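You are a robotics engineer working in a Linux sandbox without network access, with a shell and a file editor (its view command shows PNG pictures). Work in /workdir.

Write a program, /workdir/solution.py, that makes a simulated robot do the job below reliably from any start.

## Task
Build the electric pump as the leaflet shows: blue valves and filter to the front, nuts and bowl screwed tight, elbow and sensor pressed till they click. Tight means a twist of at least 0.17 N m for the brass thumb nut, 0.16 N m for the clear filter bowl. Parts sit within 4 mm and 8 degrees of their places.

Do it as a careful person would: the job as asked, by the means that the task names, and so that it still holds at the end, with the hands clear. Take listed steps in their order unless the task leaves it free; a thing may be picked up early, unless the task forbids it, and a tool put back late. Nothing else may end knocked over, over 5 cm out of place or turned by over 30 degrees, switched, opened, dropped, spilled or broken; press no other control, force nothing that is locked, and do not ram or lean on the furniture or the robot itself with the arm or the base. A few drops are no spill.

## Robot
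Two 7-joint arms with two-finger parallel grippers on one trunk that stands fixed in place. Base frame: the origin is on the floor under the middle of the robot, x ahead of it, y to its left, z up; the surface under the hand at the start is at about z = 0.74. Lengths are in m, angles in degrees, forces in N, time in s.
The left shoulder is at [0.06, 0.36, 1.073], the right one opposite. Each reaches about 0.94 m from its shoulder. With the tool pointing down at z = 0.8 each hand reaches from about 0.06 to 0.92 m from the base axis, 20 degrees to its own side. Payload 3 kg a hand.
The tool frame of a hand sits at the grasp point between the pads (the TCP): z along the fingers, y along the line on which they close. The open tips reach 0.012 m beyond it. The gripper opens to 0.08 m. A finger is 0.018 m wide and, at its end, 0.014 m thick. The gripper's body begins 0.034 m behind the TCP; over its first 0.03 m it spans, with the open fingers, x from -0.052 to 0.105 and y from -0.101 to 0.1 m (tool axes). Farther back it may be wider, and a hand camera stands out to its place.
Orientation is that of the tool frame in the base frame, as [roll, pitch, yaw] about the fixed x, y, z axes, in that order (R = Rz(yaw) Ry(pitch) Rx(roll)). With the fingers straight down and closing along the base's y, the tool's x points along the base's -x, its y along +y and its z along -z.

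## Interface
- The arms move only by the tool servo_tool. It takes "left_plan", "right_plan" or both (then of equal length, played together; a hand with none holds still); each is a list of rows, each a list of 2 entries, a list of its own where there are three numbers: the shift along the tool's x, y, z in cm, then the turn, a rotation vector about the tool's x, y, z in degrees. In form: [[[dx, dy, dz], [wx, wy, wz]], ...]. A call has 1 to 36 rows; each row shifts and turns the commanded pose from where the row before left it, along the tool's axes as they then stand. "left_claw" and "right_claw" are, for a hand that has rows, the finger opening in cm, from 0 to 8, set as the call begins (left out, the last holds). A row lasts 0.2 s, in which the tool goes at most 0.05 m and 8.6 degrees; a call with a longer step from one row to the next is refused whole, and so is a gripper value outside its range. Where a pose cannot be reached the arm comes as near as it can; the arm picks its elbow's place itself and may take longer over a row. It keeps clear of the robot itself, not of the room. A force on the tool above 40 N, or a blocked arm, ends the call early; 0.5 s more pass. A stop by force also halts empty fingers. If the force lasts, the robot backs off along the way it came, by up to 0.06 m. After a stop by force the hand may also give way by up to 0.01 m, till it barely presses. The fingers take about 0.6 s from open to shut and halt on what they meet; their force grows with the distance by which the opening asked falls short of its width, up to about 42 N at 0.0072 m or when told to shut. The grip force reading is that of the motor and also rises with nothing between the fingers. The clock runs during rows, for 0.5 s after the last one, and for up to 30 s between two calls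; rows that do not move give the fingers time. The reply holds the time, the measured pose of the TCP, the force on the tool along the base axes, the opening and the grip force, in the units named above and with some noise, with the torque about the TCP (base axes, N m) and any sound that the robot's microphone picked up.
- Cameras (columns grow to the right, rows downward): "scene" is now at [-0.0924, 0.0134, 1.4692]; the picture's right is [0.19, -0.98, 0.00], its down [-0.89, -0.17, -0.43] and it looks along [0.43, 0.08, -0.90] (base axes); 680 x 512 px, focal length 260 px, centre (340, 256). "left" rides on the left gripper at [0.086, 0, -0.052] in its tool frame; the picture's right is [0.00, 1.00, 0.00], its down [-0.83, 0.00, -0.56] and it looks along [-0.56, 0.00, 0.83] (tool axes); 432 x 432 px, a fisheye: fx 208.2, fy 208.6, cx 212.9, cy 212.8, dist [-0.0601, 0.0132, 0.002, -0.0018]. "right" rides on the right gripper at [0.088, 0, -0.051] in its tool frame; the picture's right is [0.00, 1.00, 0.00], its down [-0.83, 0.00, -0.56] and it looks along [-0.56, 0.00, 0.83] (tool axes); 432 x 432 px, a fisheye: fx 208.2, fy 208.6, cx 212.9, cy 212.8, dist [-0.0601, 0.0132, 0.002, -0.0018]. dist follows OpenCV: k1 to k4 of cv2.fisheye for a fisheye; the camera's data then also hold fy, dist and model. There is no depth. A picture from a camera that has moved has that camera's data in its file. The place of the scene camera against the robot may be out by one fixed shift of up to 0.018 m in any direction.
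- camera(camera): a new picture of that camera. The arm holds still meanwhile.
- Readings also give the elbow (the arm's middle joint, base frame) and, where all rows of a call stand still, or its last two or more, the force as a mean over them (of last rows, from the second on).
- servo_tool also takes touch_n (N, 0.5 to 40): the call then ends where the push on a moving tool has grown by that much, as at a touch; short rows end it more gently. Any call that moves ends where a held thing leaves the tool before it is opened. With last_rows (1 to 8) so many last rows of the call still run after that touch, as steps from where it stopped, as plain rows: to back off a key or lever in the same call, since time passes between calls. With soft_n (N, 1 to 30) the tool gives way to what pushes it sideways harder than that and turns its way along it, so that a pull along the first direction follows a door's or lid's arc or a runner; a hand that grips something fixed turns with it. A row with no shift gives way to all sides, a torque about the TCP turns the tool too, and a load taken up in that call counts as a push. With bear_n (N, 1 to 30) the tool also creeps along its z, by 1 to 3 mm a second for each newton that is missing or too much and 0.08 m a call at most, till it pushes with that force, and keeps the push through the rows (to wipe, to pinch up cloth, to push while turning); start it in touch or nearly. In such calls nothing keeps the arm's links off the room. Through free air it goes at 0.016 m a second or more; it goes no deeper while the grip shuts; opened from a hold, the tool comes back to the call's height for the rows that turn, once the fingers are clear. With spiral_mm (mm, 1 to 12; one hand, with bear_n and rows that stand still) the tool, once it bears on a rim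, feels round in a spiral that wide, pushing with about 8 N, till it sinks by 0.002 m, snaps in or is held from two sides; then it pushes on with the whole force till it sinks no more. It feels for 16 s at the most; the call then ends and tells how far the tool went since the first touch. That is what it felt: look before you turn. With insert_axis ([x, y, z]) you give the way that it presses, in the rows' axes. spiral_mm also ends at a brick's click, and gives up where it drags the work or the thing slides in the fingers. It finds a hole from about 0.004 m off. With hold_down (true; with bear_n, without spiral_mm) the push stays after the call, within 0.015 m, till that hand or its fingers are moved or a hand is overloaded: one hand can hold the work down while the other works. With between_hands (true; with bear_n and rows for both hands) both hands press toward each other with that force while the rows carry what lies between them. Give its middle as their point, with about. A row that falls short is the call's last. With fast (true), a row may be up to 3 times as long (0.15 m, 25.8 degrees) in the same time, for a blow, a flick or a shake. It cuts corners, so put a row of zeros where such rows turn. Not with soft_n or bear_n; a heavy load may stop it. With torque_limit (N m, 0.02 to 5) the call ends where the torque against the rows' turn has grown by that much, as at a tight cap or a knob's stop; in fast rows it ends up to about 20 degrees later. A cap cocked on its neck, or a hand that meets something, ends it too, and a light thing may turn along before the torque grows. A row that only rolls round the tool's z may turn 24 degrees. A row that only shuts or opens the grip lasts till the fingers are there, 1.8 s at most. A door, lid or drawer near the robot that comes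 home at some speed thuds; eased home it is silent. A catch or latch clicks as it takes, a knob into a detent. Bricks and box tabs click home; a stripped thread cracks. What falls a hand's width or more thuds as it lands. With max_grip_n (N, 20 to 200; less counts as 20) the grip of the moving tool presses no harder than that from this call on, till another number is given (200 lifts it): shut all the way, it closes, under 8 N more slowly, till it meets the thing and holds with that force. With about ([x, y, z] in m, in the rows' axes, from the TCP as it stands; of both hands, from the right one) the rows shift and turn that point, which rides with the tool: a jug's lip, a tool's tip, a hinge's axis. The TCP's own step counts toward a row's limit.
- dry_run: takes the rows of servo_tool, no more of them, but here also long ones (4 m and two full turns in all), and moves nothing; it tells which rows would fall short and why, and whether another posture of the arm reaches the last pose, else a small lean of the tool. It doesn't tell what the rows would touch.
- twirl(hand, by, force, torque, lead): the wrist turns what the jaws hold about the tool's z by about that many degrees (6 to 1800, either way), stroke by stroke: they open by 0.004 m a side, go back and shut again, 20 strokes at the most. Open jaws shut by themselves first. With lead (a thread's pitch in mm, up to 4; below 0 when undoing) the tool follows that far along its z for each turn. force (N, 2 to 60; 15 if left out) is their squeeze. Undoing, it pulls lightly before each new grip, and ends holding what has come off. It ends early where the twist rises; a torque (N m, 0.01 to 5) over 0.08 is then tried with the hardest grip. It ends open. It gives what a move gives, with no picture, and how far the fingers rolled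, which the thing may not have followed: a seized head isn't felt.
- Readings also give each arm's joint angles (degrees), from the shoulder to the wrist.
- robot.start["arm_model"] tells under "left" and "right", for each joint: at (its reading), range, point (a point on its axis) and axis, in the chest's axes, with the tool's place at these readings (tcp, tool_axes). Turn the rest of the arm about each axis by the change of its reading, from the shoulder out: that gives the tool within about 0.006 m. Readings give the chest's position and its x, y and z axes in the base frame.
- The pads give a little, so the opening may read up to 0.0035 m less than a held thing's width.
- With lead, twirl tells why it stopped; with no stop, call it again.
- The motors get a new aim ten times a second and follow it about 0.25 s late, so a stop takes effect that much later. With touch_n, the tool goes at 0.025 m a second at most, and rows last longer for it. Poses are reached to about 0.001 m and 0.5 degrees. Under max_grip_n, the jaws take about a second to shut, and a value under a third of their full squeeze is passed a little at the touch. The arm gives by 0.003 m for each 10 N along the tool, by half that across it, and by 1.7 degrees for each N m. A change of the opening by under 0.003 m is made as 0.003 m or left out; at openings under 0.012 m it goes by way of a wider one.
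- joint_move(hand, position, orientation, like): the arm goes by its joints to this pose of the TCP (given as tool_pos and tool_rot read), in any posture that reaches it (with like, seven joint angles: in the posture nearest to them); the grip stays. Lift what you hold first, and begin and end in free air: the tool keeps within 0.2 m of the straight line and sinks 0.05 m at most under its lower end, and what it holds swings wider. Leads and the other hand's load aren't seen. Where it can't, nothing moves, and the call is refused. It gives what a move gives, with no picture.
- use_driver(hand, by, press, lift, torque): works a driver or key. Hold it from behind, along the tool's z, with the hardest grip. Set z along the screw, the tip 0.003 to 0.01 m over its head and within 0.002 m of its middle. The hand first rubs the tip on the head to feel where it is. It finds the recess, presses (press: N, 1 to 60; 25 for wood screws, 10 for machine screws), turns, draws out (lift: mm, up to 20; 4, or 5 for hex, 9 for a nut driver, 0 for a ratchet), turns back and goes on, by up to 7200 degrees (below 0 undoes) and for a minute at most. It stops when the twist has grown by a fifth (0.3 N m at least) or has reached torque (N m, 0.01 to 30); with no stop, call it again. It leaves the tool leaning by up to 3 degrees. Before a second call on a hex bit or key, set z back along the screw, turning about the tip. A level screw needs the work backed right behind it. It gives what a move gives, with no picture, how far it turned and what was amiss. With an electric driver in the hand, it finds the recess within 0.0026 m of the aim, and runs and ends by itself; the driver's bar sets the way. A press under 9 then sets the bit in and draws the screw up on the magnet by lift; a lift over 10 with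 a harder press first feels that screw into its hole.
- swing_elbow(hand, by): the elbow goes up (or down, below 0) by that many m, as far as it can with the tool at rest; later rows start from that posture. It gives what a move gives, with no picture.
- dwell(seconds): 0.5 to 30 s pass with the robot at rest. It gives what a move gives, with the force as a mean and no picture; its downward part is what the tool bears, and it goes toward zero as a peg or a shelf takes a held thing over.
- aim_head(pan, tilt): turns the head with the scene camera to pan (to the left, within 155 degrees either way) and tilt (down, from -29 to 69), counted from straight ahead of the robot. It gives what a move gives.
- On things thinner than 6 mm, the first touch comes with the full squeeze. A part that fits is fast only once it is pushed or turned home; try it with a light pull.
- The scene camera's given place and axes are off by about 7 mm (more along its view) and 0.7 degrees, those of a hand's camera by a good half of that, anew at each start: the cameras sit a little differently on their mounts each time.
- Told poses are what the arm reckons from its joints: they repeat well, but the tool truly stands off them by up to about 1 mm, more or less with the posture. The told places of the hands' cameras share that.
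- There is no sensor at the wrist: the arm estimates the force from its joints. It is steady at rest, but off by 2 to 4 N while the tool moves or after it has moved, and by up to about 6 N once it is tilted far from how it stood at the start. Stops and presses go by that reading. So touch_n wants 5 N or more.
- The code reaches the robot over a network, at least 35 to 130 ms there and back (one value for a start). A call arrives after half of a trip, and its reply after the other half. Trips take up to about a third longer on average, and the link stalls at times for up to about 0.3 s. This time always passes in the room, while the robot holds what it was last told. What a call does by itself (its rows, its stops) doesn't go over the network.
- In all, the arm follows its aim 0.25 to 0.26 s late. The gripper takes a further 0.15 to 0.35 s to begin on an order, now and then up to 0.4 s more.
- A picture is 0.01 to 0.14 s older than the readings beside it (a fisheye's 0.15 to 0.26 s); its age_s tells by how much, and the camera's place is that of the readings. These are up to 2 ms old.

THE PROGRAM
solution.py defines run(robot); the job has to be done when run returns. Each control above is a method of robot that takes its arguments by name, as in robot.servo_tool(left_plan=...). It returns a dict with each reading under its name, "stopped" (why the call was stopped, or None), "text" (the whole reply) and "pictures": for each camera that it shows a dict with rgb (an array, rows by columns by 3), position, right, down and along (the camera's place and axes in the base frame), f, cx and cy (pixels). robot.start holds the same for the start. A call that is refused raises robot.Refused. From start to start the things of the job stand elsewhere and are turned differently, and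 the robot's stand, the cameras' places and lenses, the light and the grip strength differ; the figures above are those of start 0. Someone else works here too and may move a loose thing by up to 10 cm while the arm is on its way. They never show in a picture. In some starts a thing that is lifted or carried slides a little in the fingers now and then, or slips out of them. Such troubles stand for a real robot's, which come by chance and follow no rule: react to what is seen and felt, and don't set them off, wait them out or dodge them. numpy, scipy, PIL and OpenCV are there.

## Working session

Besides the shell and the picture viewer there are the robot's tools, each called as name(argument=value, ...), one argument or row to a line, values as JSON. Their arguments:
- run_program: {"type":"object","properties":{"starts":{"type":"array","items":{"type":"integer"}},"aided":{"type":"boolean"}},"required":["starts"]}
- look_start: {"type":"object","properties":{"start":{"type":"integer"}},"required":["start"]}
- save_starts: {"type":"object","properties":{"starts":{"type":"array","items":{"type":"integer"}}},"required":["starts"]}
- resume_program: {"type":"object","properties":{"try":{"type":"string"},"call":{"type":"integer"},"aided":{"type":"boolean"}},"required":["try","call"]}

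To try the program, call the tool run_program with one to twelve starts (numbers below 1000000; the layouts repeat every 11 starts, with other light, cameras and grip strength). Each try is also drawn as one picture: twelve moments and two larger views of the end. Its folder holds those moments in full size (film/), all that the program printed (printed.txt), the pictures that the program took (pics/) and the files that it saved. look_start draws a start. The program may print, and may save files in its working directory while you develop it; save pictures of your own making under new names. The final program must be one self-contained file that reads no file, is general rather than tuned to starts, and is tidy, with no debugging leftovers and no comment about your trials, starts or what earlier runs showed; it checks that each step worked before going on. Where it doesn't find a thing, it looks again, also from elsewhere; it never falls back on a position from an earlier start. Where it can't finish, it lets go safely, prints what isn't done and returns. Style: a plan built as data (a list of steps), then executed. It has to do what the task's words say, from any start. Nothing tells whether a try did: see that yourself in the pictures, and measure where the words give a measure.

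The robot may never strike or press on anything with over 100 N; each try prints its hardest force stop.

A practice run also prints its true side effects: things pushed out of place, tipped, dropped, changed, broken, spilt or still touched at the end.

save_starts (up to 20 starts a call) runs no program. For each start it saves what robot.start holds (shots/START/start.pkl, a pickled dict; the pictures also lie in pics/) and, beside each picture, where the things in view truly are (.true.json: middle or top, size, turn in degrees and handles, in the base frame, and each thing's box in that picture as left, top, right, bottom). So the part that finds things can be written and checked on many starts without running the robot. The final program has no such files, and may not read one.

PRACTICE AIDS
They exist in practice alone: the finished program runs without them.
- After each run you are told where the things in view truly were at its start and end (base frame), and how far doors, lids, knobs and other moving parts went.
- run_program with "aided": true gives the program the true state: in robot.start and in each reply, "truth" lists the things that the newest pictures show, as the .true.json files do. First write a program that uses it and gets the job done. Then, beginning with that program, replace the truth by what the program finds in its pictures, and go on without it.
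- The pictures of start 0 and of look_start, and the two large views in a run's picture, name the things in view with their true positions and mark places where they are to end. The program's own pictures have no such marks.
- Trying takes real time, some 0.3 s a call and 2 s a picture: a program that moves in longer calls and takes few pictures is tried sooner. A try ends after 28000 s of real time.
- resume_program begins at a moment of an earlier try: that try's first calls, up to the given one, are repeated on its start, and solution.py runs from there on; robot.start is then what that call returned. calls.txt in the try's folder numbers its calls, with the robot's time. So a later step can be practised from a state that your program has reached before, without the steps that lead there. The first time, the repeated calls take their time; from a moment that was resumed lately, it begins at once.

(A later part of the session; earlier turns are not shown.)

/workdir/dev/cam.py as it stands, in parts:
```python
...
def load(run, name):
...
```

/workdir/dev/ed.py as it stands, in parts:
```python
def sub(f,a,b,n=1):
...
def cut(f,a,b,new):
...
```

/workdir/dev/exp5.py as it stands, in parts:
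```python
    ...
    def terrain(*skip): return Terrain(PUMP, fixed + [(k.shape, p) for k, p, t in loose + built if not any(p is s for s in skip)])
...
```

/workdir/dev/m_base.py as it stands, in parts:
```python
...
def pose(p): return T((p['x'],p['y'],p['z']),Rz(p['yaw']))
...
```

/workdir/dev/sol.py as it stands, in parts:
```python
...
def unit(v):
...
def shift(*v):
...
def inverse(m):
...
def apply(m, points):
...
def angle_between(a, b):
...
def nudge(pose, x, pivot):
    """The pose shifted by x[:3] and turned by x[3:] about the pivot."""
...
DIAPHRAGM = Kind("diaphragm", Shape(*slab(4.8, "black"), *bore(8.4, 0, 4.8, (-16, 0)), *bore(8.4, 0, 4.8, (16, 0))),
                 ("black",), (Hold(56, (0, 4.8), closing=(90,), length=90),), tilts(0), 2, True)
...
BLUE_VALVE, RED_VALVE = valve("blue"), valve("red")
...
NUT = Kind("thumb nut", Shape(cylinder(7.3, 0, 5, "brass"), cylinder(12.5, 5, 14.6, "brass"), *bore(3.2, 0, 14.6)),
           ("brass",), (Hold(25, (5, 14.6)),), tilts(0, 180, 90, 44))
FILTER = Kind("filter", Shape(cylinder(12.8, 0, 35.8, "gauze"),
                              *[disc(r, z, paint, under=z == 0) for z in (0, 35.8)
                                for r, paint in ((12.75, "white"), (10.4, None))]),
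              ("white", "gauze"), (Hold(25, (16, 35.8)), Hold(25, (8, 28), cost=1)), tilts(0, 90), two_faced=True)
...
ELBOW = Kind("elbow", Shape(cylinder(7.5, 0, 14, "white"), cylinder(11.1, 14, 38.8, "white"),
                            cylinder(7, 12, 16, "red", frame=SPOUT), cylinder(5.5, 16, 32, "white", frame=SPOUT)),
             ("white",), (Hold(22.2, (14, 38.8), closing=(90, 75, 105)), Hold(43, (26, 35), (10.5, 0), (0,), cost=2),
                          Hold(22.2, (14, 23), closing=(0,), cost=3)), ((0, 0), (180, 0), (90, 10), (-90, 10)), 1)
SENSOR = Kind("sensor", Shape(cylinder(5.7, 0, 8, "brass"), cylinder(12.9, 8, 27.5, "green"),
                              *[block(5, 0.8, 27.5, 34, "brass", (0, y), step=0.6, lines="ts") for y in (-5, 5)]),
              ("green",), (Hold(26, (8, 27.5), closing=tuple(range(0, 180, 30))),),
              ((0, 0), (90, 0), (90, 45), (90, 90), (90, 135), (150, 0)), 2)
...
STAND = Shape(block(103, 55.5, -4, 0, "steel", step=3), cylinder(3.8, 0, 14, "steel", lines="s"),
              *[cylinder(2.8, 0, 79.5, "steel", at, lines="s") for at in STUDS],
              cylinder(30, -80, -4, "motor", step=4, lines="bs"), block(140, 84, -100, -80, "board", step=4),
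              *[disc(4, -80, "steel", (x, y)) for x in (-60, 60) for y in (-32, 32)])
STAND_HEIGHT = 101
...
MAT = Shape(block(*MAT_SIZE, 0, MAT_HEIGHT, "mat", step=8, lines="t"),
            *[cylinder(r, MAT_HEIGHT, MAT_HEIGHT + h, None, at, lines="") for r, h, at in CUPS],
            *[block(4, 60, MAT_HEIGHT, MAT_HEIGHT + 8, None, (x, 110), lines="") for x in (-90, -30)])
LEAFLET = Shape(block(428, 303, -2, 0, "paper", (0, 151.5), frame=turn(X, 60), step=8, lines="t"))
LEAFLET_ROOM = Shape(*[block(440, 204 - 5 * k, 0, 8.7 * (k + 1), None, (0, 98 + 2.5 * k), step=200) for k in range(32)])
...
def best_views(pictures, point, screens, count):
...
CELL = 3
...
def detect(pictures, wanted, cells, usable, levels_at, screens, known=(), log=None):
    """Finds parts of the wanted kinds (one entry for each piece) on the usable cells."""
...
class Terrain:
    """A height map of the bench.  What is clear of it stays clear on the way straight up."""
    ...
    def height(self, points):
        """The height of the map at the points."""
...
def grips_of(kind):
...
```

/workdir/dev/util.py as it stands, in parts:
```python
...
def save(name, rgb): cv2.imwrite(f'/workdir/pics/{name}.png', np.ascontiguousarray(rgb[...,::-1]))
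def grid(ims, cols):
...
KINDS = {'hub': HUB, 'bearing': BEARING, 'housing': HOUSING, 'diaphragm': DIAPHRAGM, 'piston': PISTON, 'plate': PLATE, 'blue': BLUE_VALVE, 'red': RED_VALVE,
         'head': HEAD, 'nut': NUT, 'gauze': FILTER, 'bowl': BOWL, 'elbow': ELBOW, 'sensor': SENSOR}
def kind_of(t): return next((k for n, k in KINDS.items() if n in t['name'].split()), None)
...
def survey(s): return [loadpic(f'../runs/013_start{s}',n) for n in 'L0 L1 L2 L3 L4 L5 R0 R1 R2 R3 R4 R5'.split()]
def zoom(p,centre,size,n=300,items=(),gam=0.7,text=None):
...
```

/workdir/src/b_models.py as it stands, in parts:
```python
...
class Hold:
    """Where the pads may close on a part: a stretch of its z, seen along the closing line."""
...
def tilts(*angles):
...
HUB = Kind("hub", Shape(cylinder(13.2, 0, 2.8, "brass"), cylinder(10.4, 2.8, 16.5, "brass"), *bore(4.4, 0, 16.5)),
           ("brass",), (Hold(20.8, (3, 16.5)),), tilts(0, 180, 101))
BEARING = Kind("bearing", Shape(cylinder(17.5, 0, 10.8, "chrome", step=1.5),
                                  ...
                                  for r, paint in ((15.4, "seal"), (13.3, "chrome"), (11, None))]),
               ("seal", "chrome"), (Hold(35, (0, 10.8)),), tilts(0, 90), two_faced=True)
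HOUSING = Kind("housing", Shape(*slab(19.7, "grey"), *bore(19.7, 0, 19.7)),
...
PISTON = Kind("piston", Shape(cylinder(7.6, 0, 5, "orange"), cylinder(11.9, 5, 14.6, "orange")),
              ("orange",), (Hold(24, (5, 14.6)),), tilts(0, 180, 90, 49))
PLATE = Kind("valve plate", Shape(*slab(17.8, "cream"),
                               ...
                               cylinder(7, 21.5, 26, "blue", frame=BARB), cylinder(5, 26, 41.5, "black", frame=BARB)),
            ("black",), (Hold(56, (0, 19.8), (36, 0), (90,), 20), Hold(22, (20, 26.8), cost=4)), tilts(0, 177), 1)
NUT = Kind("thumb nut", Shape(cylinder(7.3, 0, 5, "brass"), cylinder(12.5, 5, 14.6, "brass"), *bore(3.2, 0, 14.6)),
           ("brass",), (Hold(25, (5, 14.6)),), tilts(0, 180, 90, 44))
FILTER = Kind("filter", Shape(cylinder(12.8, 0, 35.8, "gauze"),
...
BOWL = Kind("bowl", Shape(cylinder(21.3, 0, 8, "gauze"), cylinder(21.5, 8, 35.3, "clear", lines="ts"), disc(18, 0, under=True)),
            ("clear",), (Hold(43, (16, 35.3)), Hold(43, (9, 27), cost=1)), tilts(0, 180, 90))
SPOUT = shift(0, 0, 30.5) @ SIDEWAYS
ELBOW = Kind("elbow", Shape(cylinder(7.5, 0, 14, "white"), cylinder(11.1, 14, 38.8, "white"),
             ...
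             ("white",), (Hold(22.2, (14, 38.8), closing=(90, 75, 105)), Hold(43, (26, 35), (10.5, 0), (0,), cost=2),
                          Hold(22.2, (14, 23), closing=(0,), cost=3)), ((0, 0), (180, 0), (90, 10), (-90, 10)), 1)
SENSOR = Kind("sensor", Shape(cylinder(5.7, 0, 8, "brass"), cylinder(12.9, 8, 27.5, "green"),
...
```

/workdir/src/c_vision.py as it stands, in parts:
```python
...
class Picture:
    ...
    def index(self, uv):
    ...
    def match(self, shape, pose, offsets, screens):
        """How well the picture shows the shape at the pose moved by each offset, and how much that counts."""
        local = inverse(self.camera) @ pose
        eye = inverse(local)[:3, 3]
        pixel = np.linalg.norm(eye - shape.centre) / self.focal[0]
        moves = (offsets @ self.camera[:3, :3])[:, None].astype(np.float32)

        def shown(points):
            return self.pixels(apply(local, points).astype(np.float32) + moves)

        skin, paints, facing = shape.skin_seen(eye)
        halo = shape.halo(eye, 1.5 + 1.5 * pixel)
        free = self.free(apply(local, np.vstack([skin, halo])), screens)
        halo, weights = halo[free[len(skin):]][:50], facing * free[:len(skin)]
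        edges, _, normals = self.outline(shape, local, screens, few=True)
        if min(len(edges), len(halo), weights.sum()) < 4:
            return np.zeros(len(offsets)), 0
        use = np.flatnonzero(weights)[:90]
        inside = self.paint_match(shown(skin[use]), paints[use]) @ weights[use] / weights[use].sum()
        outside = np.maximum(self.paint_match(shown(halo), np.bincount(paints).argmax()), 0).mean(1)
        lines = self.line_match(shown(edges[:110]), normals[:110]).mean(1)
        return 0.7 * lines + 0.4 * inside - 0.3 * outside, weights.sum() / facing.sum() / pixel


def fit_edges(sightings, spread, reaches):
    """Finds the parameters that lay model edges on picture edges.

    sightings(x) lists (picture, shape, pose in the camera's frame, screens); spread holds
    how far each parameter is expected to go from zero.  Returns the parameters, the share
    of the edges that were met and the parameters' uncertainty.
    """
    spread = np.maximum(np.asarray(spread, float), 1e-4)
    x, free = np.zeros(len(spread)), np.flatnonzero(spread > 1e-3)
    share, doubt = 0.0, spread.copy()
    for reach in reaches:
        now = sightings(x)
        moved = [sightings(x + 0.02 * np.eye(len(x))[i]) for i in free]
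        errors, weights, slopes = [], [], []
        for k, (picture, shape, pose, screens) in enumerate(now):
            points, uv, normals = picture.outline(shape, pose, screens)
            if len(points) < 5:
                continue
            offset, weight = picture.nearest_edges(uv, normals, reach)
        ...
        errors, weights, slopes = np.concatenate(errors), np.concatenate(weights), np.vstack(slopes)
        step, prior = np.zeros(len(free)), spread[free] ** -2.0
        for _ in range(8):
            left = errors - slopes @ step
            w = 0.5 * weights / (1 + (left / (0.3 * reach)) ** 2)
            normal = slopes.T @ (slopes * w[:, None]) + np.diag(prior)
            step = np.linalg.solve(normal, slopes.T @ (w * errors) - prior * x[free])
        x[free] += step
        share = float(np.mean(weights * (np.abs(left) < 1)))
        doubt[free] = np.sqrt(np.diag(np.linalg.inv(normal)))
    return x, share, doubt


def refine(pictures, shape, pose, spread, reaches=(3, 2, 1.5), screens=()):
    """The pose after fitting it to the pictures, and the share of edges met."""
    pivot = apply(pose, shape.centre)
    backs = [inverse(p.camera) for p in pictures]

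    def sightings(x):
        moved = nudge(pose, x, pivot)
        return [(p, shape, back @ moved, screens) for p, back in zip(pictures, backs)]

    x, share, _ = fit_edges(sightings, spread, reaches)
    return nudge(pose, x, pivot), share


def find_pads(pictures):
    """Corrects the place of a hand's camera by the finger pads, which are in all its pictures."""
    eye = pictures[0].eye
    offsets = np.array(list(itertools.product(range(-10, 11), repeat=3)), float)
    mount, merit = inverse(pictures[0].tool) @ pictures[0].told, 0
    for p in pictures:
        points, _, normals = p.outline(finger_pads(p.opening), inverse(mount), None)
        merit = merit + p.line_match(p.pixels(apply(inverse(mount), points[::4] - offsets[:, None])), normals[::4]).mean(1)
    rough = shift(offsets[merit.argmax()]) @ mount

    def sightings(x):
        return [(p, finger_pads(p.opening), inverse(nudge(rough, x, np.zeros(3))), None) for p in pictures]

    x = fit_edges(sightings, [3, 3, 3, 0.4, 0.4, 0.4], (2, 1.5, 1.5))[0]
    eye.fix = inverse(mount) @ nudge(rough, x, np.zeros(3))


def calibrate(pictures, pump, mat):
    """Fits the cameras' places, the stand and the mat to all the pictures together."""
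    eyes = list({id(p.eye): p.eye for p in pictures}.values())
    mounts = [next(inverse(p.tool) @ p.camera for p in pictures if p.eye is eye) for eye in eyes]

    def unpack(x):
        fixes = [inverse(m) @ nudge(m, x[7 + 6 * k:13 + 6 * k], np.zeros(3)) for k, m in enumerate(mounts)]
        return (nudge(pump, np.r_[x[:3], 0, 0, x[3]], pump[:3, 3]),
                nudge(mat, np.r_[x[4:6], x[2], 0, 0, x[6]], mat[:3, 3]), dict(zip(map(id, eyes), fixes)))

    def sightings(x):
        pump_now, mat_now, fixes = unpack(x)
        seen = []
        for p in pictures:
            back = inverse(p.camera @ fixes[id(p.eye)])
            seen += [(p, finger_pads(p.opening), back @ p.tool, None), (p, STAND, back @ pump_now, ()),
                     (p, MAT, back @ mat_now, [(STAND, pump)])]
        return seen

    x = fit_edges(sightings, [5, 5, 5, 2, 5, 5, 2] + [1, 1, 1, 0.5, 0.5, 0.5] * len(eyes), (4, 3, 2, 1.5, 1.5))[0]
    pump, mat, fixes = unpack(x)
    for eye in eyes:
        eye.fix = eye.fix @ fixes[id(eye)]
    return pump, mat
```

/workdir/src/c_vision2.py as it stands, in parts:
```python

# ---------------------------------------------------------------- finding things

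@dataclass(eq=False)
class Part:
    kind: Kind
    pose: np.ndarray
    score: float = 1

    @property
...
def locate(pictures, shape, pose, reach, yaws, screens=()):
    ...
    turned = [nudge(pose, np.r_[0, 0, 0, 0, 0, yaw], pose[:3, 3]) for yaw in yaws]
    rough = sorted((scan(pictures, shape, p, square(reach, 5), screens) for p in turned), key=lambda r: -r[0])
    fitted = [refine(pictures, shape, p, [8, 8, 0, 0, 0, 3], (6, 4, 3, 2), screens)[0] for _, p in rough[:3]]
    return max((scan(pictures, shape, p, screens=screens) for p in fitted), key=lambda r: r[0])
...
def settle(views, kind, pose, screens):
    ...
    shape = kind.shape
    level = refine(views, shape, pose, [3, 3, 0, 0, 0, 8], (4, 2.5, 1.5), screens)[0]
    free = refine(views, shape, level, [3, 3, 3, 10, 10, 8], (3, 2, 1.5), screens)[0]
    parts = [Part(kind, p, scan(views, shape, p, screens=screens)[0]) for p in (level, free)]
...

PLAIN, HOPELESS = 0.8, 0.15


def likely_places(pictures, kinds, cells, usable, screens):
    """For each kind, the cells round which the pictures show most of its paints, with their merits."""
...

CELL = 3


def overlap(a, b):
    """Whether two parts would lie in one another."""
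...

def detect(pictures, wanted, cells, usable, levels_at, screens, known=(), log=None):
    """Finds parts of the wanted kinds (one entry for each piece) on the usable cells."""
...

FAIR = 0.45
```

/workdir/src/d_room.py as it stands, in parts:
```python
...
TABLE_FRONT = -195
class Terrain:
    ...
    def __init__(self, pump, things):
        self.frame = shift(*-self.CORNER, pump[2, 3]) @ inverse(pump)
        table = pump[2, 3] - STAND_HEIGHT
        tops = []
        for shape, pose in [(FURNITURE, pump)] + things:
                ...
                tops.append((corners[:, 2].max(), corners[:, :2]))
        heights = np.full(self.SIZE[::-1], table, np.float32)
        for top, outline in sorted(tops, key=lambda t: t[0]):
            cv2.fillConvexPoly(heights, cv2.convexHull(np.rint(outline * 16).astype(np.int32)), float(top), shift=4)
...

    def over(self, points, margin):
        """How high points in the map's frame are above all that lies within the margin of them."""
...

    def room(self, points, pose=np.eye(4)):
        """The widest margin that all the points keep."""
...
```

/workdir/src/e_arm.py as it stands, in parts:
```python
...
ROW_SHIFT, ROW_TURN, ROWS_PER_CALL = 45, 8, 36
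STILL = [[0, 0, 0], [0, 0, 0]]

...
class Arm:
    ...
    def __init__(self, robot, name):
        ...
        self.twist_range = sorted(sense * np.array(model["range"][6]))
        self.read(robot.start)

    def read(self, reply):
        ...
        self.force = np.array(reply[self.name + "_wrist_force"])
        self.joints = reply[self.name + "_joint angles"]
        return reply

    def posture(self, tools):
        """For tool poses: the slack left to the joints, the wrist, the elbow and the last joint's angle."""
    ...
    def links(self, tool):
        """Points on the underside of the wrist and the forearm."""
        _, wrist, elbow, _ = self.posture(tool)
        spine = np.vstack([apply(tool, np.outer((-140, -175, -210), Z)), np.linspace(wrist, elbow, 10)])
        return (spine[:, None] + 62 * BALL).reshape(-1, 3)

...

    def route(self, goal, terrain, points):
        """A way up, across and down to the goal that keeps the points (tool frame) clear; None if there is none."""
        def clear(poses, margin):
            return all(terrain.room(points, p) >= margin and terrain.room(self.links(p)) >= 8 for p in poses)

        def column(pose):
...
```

```bash
cd /workdir; grep -A3 -h "twirl t" runs/011_start4/printed.txt | cut -c1-420 | head -24; cd dev; python3 -c "
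from util import *
import time
for n,k in KINDS.items():
    t=time.process_time(); g=grips_of(k); print(n,len(g.costs),'%.2f'%(time.process_time()-t),end='; ')
"
```

```text
 twirl t 476.7 [644.  201.9 932.2] err [-0.1  0.7 -4. ] [   0.13    0.03 -150.7 ] w 37.7 g 0.0 F [0.  0.2 0.3] 
     ['fingers rolled: 1050.0', 'strokes: 7'] [0.1, -0.03, 0.13] -208.5
     [('brass thumb nut', array([-42.8,  -0.1,  74. ]), -62.0, 0)]
 twirl t 538.1 [643.9 201.9 930. ] err [-0.2  0.7 -6.2] [  -0.16   -0.46 -151.6 ] w 37.7 g 0.1 F [ 0.6 -0.7  0.4] 
     ['fingers rolled: 900.0', 'strokes: 6'] [0.26, 0.21, 0.03] -208.9
     [('brass thumb nut', array([-42.8,  -0.1,  71. ]), 120.0, 0)]
 twirl t 601.2 [644.3 201.4 929.5] err [ 0.2  0.2 -6.7] [   0.57   -1.12 -151.69] w 37.4 g 0.1 F [0.9 0.  0.5] 
     ['fingers rolled: 900.0', 'strokes: 6'] [0.25, 0.24, -0.14] -208.9
     [('brass thumb nut', array([-42.8,  -0.1,  70. ]), 103.0, 0)]
 twirl t 642.2 [644.  201.7 928.3] err [-0.1  0.5 -7.9] [-0.92 -0.46 -5.3 ] w 37.1 g 0.0 F [-0.7 -0.8  0.2] the twist at the wrist rose to the torque asked for
     ['fingers rolled: 185.0', 'strokes: 4', 'stopped: the twist at the wrist rose to the torque asked for'] [0.14, 0.06, 0.01] -73.6
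     [('brass thumb nut', array([-42.8,  -0.1,  70. ]), 100.0, 0)]
   truth brass thumb nut [-42.8  -0.1  70. ] 100.0 0 [63. 78.]
--
 twirl t 733.6 [643.9 117.8 932.7] err [-0.2  0.6 -3.5] [  -0.35   -0.15 -133.9 ] w 38.8 g 0.1 F [-0.2 -0.6  0.7] 
     ['fingers rolled: 758.0', 'strokes: 8'] [0.15, 0.16, 0.11] -185.1
     [('brass thumb nut', array([-42.8,  -0.1,  70. ]), 100.0, 0), ('brass thumb nut', array([41.2, -0.1, 75. ]), -133.0, 0)]
 twirl t 809.4 [643.9 118.  930.3] err [-0.2  0.8 -5.9] [ 0.14  0.79 -5.9 ] w 37.4 g 0.1 F [0.3 0.2 0.9] 
     ['fingers rolled: 825.0', 'strokes: 7'] [0.17, 0.15, -0.05] -66.1
     [('brass thumb nut', array([-42.8,  -0.1,  70. ]), 100.0, 0), ('brass thumb nut', array([41.2, -0.1, 72. ]), 137.0, 0)]
 twirl t 876.9 [644.  117.8 928.9] err [-0.1  0.6 -7.3] [ -0.29   1.11 -92.2 ] w 37.1 g 0.2 F [0.9 0.  0.6] the twist at the wrist rose to the torque asked for
     ['fingers rolled: 840.0', 'strokes: 7', 'stopped: the twist at the wrist rose to the torque asked for'] [0.19, 0.34, -0.05] -146.6
     [('brass thumb nut', array([-42.8,  -0.1,  70. ]), 100.0, 0), ('brass thumb nut', array([41.2, -0.1, 70. ]), 103.0, 0)]
   truth brass thumb nut [41.2 -0.1 70. ] 103.0 0 [63. 78.]
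hub 381 0.30; bearing 1552 0.24; housing 2420 0.58; diaphragm 1816 0.36; piston 1340 0.15; plate 2496 0.57; blue 146 0.17; red 146 0.17; head 2079 1.55; nut 1340 0.16; gauze 3395 0.39; bowl 3388 0.38; elbow 13040 2.22; sensor 20592 2.92; 
```

```bash
cd /workdir; for s in 7 10 4; do awk '/^== (bow|fil)/{p=1} /^== (elb|sen)/{p=0} p' runs/011_start$s/printed.txt | grep -vE "down t|shut t|lifted t|over t" | sed -E 's/  +/ /g' | cut -c1-230; done | head -60; grep -E "press|spiral|touch|truth" runs/013_start318/printed.txt | cut -c1-200 | head -30
```

```text
== fil left cost 1.9 lean 0 0 grip [ 0. 0. 34.46] drop 0.0 cpu 3.7
 touch t 799.5 [447.1 161.3 936.5] err [1. 1.3 6.04] [-0.3 0. -0. ] w 24.5 g 35.1 F [0.7 0.5 0.9] stopped in row 13 (left hand): the force on the tool changed by as much as was asked; the commanded pose now lies on the row's line,
 spiral t 806.2 [445.4 159.3 936.7] err [-0.7 -0.7 6.24] [ 0.01 -0.5 1.2 ] w 24.5 g 35.2 F [2.5 1.4 1. ] stopped in row 2 (left hand): it sank and bears again, or is held from two sides; the commanded pose is now the measured one
 ['the left tool went since the first touch: [-0.0017, -0.0015, 0.0004]', 'stopped in row 2 (left hand): it sank and bears again, or is held from two sides; the commanded pose is now the measured one']
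 placed t 807.5 [445.3 159.3 936.6] err [-0.8 -0.7 6.14] [ 0. -0.5 1.1] w 24.5 g 35.6 F [2.6 1.2 0.7] stopped in row 3 (left hand): the force on the tool changed by as much as was asked; the commanded pose now lies on the row's li
 truth gauze filter [ -1. -48.1 79. ] -90.0 0 [61. 97.]
== bow left cost 1.6 lean 0 0 grip [ 0. 0. 28.65] drop 0.0 cpu 1.8
 touch t 832.2 [446.7 159.2 944.2] err [ 0.6 -0.8 6.55] [ 0.3 0.3 -0.1] w 42.4 g 35.0 F [ 0.2 -1.2 1.7] stopped in row 18 (left hand): the force on the tool changed by as much as was asked; the commanded pose now lies on the row's
 spiral t 839.8 [446.6 160.2 943.4] err [0.5 0.2 5.75] [ 0.1 -0. -0.6] w 42.4 g 35.1 F [ 0. -0.8 1.8] stopped in row 2 (left hand): it sank and bears again, or is held from two sides; the commanded pose is now the measured one
 ['the left tool went since the first touch: [0.0, 0.0008, -0.0006]', 'stopped in row 2 (left hand): it sank and bears again, or is held from two sides; the commanded pose is now the measured one']
 placed t 841.0 [446.6 160.2 943.4] err [0.5 0.2 5.75] [ 0.1 -0.1 -0.6] w 42.4 g 34.5 F [ 0. -1.2 1.6] stopped in row 3 (left hand): the force on the tool changed by as much as was asked; the commanded pose now lies on the row's l
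 twirl t 903.6 [446.4 161.6 938.8] err [0.3 1.6 1.15] [ 0.83 0.26 63.5 ] w 64.4 g 0.0 F [-0.1 -0.2 -1. ] the twist at the wrist rose to the torque asked for
 ['fingers rolled: 689.0', 'strokes: 7', 'stopped: the twist at the wrist rose to the torque asked for'] [0.04, 0.04, -0.16] -1.1
 [('clear filter bowl', array([ -1. , -47.1, 85. ]), -112.0, 0)]
 truth clear filter bowl [ -1. -47.1 85. ] -112.0 0 [ 67. 103.]
elb NO PLAN
sen NO PLAN
== fil left cost 1.9 lean 0 0 grip [ 0. 0. 34.46] drop 0.0 cpu 2.1
 touch t 897.5 [447.4 160.1 949.8] err [ 1.4 0.1 19.34] [-0. -0.1 -0.4] w 24.2 g 31.8 F [-0.7 -0.1 1.2] stopped in row 7 (left hand): the force on the tool changed by as much as was asked; the commanded pose now lies on the row's 
 spiral t 902.5 [445.3 158.7 935.7] err [-0.7 -1.3 5.24] [-0.9 0.2 -0. ] w 24.2 g 32.3 F [-0.8 -0.2 0.5] stopped in row 2 (left hand): it sank and bears again, or is held from two sides; the commanded pose is now the measured one
 ['the left tool went since the first touch: [-0.0021, -0.0011, -0.0138]', 'hardest press of base, trunk or arm so far: 42 N', 'stops so far: 1', 'stopped in row 2 (left hand): it sank and bears again, or is held from two sides; t
 placed t 903.7 [445.5 158.6 935.7] err [-0.5 -1.4 5.24] [-1. 0.1 -0. ] w 24.2 g 31.7 F [-1.3 -0.2 0.5] stopped in row 3 (left hand): the force on the tool changed by as much as was asked; the commanded pose now lies on the row's 
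 truth gauze filter [ 1. -48. 79.] 163.0 0 [61. 97.]
== bow right cost 4.5 lean 0 0 grip [-6. 0. 34.11] drop 0.0 cpu 1.4
 touch t 933.0 [440.9 162.6 948.6] err [ 0.1 -0.4 5.49] [-0. 0. -0.1] w 41.6 g 31.9 F [ 0. 1.1 -0.3] stopped in row 19 (right hand): the force on the tool changed by as much as was asked; the commanded pose now lies on the row's l
 spiral t 939.8 [440.8 162.6 948.6] err [-0. -0.4 5.49] [ 0.04 -0.14 -0.3 ] w 41.6 g 31.8 F [ 0.1 0.8 -0.3] stopped in row 2 (right hand): it sank and bears again, or is held from two sides; the commanded pose is now the measured 
 ["right joints allow a turn about the tool's z of: [60.0, -300.0]", 'the right tool went since the first touch: [0.0, 0.0, -0.0001]', 'hardest press of base, trunk or arm so far: 42 N', 'stops so far: 1', 'stopped in row 2 (right
 placed t 941.1 [440.8 162.6 948.6] err [-0. -0.4 5.49] [ 0.04 -0.14 -0.3 ] w 41.6 g 32.5 F [ 0.7 1. -1.5] stopped in row 3 (right hand): the force on the tool changed by as much as was asked; the commanded pose now lies on the ro
 twirl t 1001.5 [447.3 158.9 944.3] err [ 6.5 -4.1 1.19] [-0.08 -0.53 65.5 ] w 64.0 g 0.0 F [ 2.4 1.2 -0.8] the twist at the wrist rose to the torque asked for
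 ['hardest press of base, trunk or arm so far: 42 N', 'stops so far: 1', 'fingers rolled: 712.0', 'strokes: 6', 'stopped: the twist at the wrist rose to the torque asked for'] [-0.16, 0.2, -0.01] 20.7
 [('clear filter bowl', array([ 1., -47., 85.]), -64.0, 0)]
 truth clear filter bowl [ 1. -47. 85.] -64.0 0 [ 67. 103.]
elb NO PLAN
sen NO PLAN
== fil right cost 1.9 lean 0 0 grip [ 0. 0. 34.46] drop 0.0 cpu 3.0
 touch t 907.3 [596.2 160.3 936.1] err [0.1 1.1 5.64] [-0.06 0.13 0. ] w 24.8 g 33.7 F [ 1.9 -1.3 0.6] stopped in row 13 (right hand): the force on the tool changed by as much as was asked; the commanded pose now lies on the row's
 spiral t 912.3 [597.5 161.5 936.2] err [1.4 2.3 5.74] [-0.75 0.27 0.4 ] w 24.8 g 34.1 F [ 0.6 -2.3 -0.7] stopped in row 2 (right hand): it sank and bears again, or is held from two sides; the commanded pose is now the measured on
 ["right joints allow a turn about the tool's z of: [80.0, -260.0]", 'the right tool went since the first touch: [0.0015, 0.0015, 0.0]', 'stopped in row 2 (right hand): it sank and bears again, or is held from two sides; the comma
 placed t 913.4 [597.5 161.4 936.2] err [1.4 2.2 5.74] [-0.75 0.27 0.4 ] w 24.8 g 34.1 F [ 1.1 -1.6 -0.5] stopped in row 3 (right hand): the force on the tool changed by as much as was asked; the commanded pose now lies on the row
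 truth gauze filter [ -1.8 -47.1 79. ] -50.0 0 [61. 97.]
== bow right cost 1.6 lean 0 0 grip [ 0. 0. 28.65] drop 0.0 cpu 0.9
 touch t 936.2 [597.1 160.4 945.1] err [1. 1.2 7.45] [ 0.28 -0.1 -0.3 ] w 41.5 g 33.0 F [ 3.4 0.9 -2.1] stopped in row 15 (right hand): the force on the tool changed by as much as was asked; the commanded pose now lies on the row'
 spiral t 945.2 [597.2 160.4 944.9] err [1.1 1.2 7.25] [-0.09 0.04 -1.1 ] w 41.5 g 32.9 F [-2.8 -4.1 -2.2] stopped in row 2 (right hand): it sank and bears again, or is held from two sides; the commanded pose is now the measured o
 ["right joints allow a turn about the tool's z of: [80.0, -260.0]", 'the right tool went since the first touch: [0.0001, 0.0, -0.0001]', 'stopped in row 2 (right hand): it sank and bears again, or is held from two sides; the comm
 placed t 946.3 [597.1 160.4 944.9] err [1. 1.2 7.25] [-0.09 0.04 -1.1 ] w 41.5 g 32.9 F [-1.1 -2.8 -1.5] stopped in row 3 (right hand): the force on the tool changed by as much as was asked; the commanded pose now lies on the row
 twirl t 1006.8 [596.8 160.5 939.5] err [0.7 1.3 1.85] [-0.1 0.95 65.1 ] w 63.9 g 0.0 F [ 0.1 0. -2.1] the twist at the wrist rose to the torque asked for
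 ['fingers rolled: 706.0', 'strokes: 6', 'stopped: the twist at the wrist rose to the torque asked for'] [0.12, 0.0, -0.03] -23.5
 [('clear filter bowl', array([ -1.8, -47.1, 85. ]), -28.0, 0)]
 truth clear filter bowl [ -1.8 -47.1 85. ] -28.0 0 [ 67. 103.]
elb NO PLAN
sen NO PLAN
   truth grey drive housing [ 1.  0. 10.] [0.104, 0.056, 0.02] -89.0 0 [ 0. 20.]
   truth black pump head [ 1. -6. 36.] [0.104, 0.125, 0.032] -90.0 0 [20. 52.]
 touch t 145.6 [534.8 159.3 923.4] err [-0.2  -0.7  12.94] [ 0.1  0.1 -0.2] w 20.9 g 35.0 F [0.7 1.  0.3] stopped in row 7 (left hand): the force on the tool changed by as much as was asked; the comma
 press 10 t 147.8 [535.5 159.5 913.1] err [ 0.5  -0.5   2.64] [-0.2  0.  -0.2] w 20.9 g 34.9 F [-0.7  0.5 10.8] 
 press 18 t 149.9 [536.2 159.6 911.5] err [ 1.2  -0.4   1.04] [-0.2  0.1 -0.2] w 21.0 g 35.1 F [-2.   1.7 18. ] 
 press 26 t 152.1 [536.5 159.5 911.2] err [ 1.5  -0.5   0.74] [-0.3 -0.1 -0.1] w 21.1 g 35.5 F [-2.7  3.7 25.5] 
   truth white hose elbow [11. 41. 54.] [0.043, 0.022, 0.04] -90.0 0 [34. 74.]
 press 10 t 181.7 [494.4 159.3 907.1] err [ 0.4 -0.7 -0.6] [-0.1  0.1 -0.1] w 24.9 g 34.6 F [-1.5  2.5 10. ] 
 press 18 t 183.8 [494.7 159.1 906.1] err [ 0.7 -0.9 -1.6] [-0.1  0.  -0.1] w 24.9 g 34.9 F [-3.6  2.4 19.6] 
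 press 26 t 186.0 [494.9 159.  906.1] err [ 0.9 -1.  -1.6] [-0.2 -0.1 -0.1] w 24.9 g 34.8 F [-5.9  3.3 26.3] 
```

```bash
cd /workdir/dev; cat > t_x.py <<'E'
from util import *
import t_det
T=pickle.load(open('../runs/013_start309/T.pkl','rb'))
print([(t['name'].split()[-2:],t['foot_top_z']) for t in T if kind_of(t) in (BLUE_VALVE,ELBOW,SENSOR,DIAPHRAGM,NUT,FILTER)])
ims=[]
for s in (311,318):
    ps=survey(s); cal=pickle.load(open(f'cal/{s}.pk','rb')); pump,mat=cal['pump'],cal['mat']
    screens=[(STAND,pump),(MAT,mat)]+[(LEAFLET,l) for l in cal['leaf']]
    ter=Terrain(pump,[(STAND,pump),(MAT,mat)]+[(LEAFLET_ROOM,l) for l in cal['leaf']])
    cells=apply(pump,np.stack(np.meshgrid(np.arange(-560,560,CELL),np.arange(-200,238,CELL),[-STAND_HEIGHT]),-1)[:,:,0]); table=cells[0,0,2]
    usable=ter.height(cells)<table+24
    log=[]; found=detect(ps,[ELBOW],cells,usable,lambda p:[table,table+8],screens,log=log)
    for m,g in log:
        print(s,apply(inverse(pump),g.centre),round(g.score,2),angle_between(g.pose[:3,2],Z).round())
        v=best_views(ps,g.centre,screens,4); ims.append(zoom(v[0],g.centre,110,220,[g.thing],text='%.2f'%g.score))
save('x',grid(ims,3))
E
OMP_NUM_THREADS=1 python3 t_x.py
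```

```text
[(['black', 'diaphragm'], [0.756, 0.761]), (['inlet', 'valve'], [0.75, 0.767]), (['inlet', 'valve'], [0.75, 0.767]), (['gauze', 'filter'], [0.748, 0.784]), (['thumb', 'nut'], [0.748, 0.763]), (['thumb', 'nut'], [0.748, 0.763]), (['hose', 'elbow'], [0.749, 0.789]), (['pressure', 'sensor'], [0.749, 0.776])]
311 [448.71  59.3  -81.6 ] 0.39 0.0
311 [504.04  65.66 -93.12] 0.65 85.0Traceback (most recent call last):
  File "/workdir/dev/t_x.py", line 15, in <module>
    v=best_views(ps,g.centre,screens,4); ims.append(zoom(v[0],g.centre,110,220,[g.thing],text='%.2f'%g.score))
                                                         ~^^^
IndexError: list index out of range
```

View /workdir/pics/x.png

```text
The path /workdir/pics/x.png does not exist. Please provide a valid path.
```

```bash
cd /workdir; cp -r src src_v1; cat dev/ed.py; cat > /tmp/e1.py <<'E'
import sys; sys.path.insert(0,'/workdir/dev')
from ed import *
m='/workdir/src/b_models.py'; v='/workdir/src/c_vision.py'; w='/workdir/src/c_vision2.py'; r='/workdir/src/d_room.py'; a='/workdir/src/e_arm.py'; g='/workdir/src/f_grasp.py'
sub(m,'(Hold(20.8, (3, 16.5)),), tilts(0, 180, 101))','(Hold(20.8, (4, 16.5)),), tilts(0, 101, 180, 30))')
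sub(m,'(Hold(35, (0, 10.8)),), tilts(0, 90), two_faced','(Hold(35, (0, 10.8)),), tilts(0, 90, 20), two_faced')
sub(m,'(Hold(24, (5, 14.6)),), tilts(0, 180, 90, 49))','(Hold(24, (5, 14.6)),), tilts(0, 90, 180, 49, 20))')
sub(m,'(Hold(25, (5, 14.6)),), tilts(0, 180, 90, 44))','(Hold(25, (5, 14.6)),), tilts(0, 90, 180, 44, 20))')
sub(m,', Hold(22, (20, 26.8), cost=4)), tilts(0, 177), 1)',',), tilts(0, 177), 1)')
sub(m,'tilts(0, 180, 90))\nSPOUT','tilts(0, 90, 180))\nSPOUT')
sub(m,'((0, 0), (180, 0), (90, 10), (-90, 10)), 1)','((0, 0), (90, 10), (-90, 10), (180, 0)), 1)')
sub(v,'''        if min(len(edges), len(halo), weights.sum()) < 4:''','''        if min(len(edges), len(halo)) < 4 or weights.sum() < 0.25 * facing.sum():''')
cut(v,'def refine(','def find_pads','''def refine(pictures, shape, pose, spread, reaches=(3, 2, 1.5), screens=(), axes=np.eye(3)):
    """The pose after fitting it to the pictures; spread tells how far it may shift along the axes and turn about them."""
    pivot = apply(pose, shape.centre)
    backs = [inverse(p.camera) for p in pictures]

    def moved(x):
        return nudge(pose, np.r_[axes @ x[:3], axes @ x[3:]], pivot)

    def sightings(x):
        return [(p, shape, back @ moved(x), screens) for p, back in zip(pictures, backs)]

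    return moved(fit_edges(sightings, spread, reaches))


''')
sub(v,'''how far each parameter is expected to go from zero.  Returns the parameters, the share
    of the edges that were met and the parameters' uncertainty.
''','''how far each parameter is expected to go from zero.
''')
sub(v,"    share, doubt = 0.0, spread.copy()\n","")
sub(v,'''        share = float(np.mean(weights * (np.abs(left) < 1)))
        doubt[free] = np.sqrt(np.diag(np.linalg.inv(normal)))
    return x, share, doubt''','    return x')
sub(v,'(2, 1.5, 1.5))[0]\n    eye.fix','(2, 1.5, 1.5))\n    eye.fix')
sub(v,'(4, 3, 2, 1.5, 1.5))[0]','(4, 3, 2, 1.5, 1.5))')
sub(w,'(6, 4, 3, 2), screens)[0] for','(6, 4, 3, 2), screens) for')
sub(w,'[3, 3, 0, 0, 0, 8], (4, 2.5, 1.5), screens)[0]','[3, 3, 0.3, 0, 0, 8], (4, 2.5, 1.5), screens)')
sub(w,'(3, 2, 1.5), screens)[0]','(3, 2, 1.5), screens)')
sub(w,'\n\nPLAIN, HOPELESS = 0.8, 0.15\n','')
sub(w,'\n\nCELL = 3\n','')
sub(w,'\n\nFAIR = 0.45\n','')
sub(w,'finding things\n\n','''finding things

# Scores of a match between a shape and the pictures.
PLAIN, FAIR, POOR, HOPELESS = 0.8, 0.45, 0.33, 0.15
CELL = 3


''')
cut(w,'def detect(','@@END@@','') if 0 else None
s=open(w).read(); s=s[:s.index('def detect(')].rstrip()+'\n'; open(w,'w').write(s)
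sub(r,'''        heights = np.full(self.SIZE[::-1], table, np.float32)
''','''        self.table = table
        heights = np.full(self.SIZE[::-1], table, np.float32)
        heights[:TABLE_FRONT - self.CORNER[1]] -= 30
''')
sub(r,'''        table = pump[2, 3] - STAND_HEIGHT
''','''        self.table = pump[2, 3] - STAND_HEIGHT
''')
sub(r,'''        self.table = table
        heights = np.full(self.SIZE[::-1], table, np.float32)''','''        heights = np.full(self.SIZE[::-1], self.table, np.float32)''')
cut(r,'    def over(self','    def room(','''    def cell(self, points):
        cell = np.clip(points[..., :2] + 0.5, 0, self.SIZE - 1).astype(int)
        return cell[..., 1], cell[..., 0]

    def over(self, points, margin):
        """How high points in the map's frame are above all that lies within the margin of them."""
        return points[..., 2] - self.maps[margin][self.cell(points)]

    def height(self, points, margin=0):
        """The height of the map at the points."""
        return self.maps[margin][self.cell(apply(self.frame, points))]

    def level_radius(self, points):
        """How far round the points the map stays at one height."""
        level = cv2.morphologyEx(self.maps[0], cv2.MORPH_GRADIENT, np.ones((3, 3))) < 1
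        return cv2.distanceTransform(np.uint8(level), cv2.DIST_L2, 3)[self.cell(apply(self.frame, points))]

''')
sub(a,'''        self.joints = reply[self.name + "_joint angles"]
''','''        self.elbow = np.array(reply[self.name + "_elbow"]) * 1000
        self.clicks += "snap" in str(reply.get("heard"))
''')
sub(a,"        self.read(robot.start)\n","        self.clicks = 0\n        self.read(robot.start)\n")
sub(a,'''        spine = np.vstack([apply(tool, np.outer((-140, -175, -210), Z)), np.linspace(wrist, elbow, 10)])
''','''        forearm, across = np.linspace(wrist, elbow, 10), 50 * unit(np.cross(elbow - wrist, tool[:3, 2]))
        spine = np.vstack([apply(tool, np.outer((-140, -175, -210), Z)), forearm, forearm[:4] + across, forearm[:4] - across])
''')
sub(a,'''            return all(terrain.room(points, p) >= margin and terrain.room(self.links(p)) >= 8 for p in poses)
''','''            return all(apply(p, points)[:, 2].min() > terrain.table + TRAVEL_HEIGHT and terrain.room(points, p) >= margin
                       and terrain.room(self.links(p)) >= 8 for p in poses)
''')
sub(a,"STILL = [[0","TRAVEL_HEIGHT = 50\nSTILL = [[0")
sub(a,'''    def route(self''','''    def above(self, pose, height):
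        """The pose raised by the height, or by as much of it as is in reach."""
        poses = np.array([shift(0, 0, lift) @ pose for lift in np.linspace(0, height, 8)])
        slack = self.posture(poses)[0]
        return poses[np.minimum.accumulate(slack) >= min(0, slack[0])][-1]

    def route(self''')
E
python3 /tmp/e1.py && grep -n "def \|^[A-Z]" src/c_vision2.py
```

```text
def sub(f,a,b,n=1):
    f='/workdir/'+f; s=open(f).read(); assert s.count(a)>=1,(f,a); assert n is None or s.count(a)==n,(f,a,s.count(a)); open(f,'w').write(s.replace(a,b))
def cut(f,a,b,new):
    "replace from marker a up to (not including) marker b; b=None: to the end"
    f='/workdir/'+f; s=open(f).read(); i=s.index(a); j=len(s) if b is None else s.index(b,i+1); open(f,'w').write(s[:i]+new+s[j:])Traceback (most recent call last):
  File "/tmp/e1.py", line 4, in <module>
    sub(m,'(Hold(20.8, (3, 16.5)),), tilts(0, 180, 101))','(Hold(20.8, (4, 16.5)),), tilts(0, 101, 180, 30))')
    ~~~^^^^^^^^^^^^^^^^^^^^^^^^^^^^^^^^^^^^^^^^^^^^^^^^^^^^^^^^^^^^^^^^^^^^^^^^^^^^^^^^^^^^^^^^^^^^^^^^^^^^^^^
  File "/workdir/dev/ed.py", line 2, in sub
    f='/workdir/'+f; s=open(f).read(); assert s.count(a)>=1,(f,a); assert n is None or s.count(a)==n,(f,a,s.count(a)); open(f,'w').write(s.replace(a,b))
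                       ~~~~^^^
FileNotFoundError: [Errno 2] No such file or directory: '/workdir//workdir/src/b_models.py'
```

```bash
cd /workdir; sed -i "s#'/workdir/src/#'src/#g; s#^s=open(w).read().*#cut(w,'\\\\n\\\\ndef detect(',None,'')#" /tmp/e1.py; python3 /tmp/e1.py && grep -n "def \|^[A-Z]" src/c_vision2.py; tail -8 src/c_vision2.py; grep -o "'heard': [^,}]*" -r runs/013_start318/printed.txt | sort | uniq -c
```

```text
6:PLAIN, FAIR, POOR, HOPELESS = 0.8, 0.45, 0.33, 0.15
7:CELL = 3
17:    def centre(self):
21:    def thing(self):
25:def square(reach, step):
31:def scan(pictures, shape, pose, offsets=np.zeros((1, 3)), screens=()):
38:def locate(pictures, shape, pose, reach, yaws, screens=()):
46:def find_mat(picture):
63:def learn_cast(pictures, mat):
74:def best_views(pictures, point, screens, count):
80:def resting_poses(kind, tilt, roll):
88:def settle(views, kind, pose, screens):
97:def identify(views, kind, place, levels, screens, reach=0):
115:def likely_places(pictures, kinds, cells, usable, screens):
140:def overlap(a, b):


def overlap(a, b):
    """Whether two parts would lie in one another."""
    if np.linalg.norm(a.centre - b.centre) > a.kind.shape.radius + b.kind.shape.radius:
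        return False
    cores = [p.kind.shape.centre + 0.6 * (p.kind.shape.skin[:, :3] - p.kind.shape.centre) for p in (a, b)]
    return any(q.kind.shape.meets(apply(inverse(q.pose) @ p.pose, core)) for p, q, core in zip((a, b), (b, a), cores))
      2 'heard': 'snap'
```

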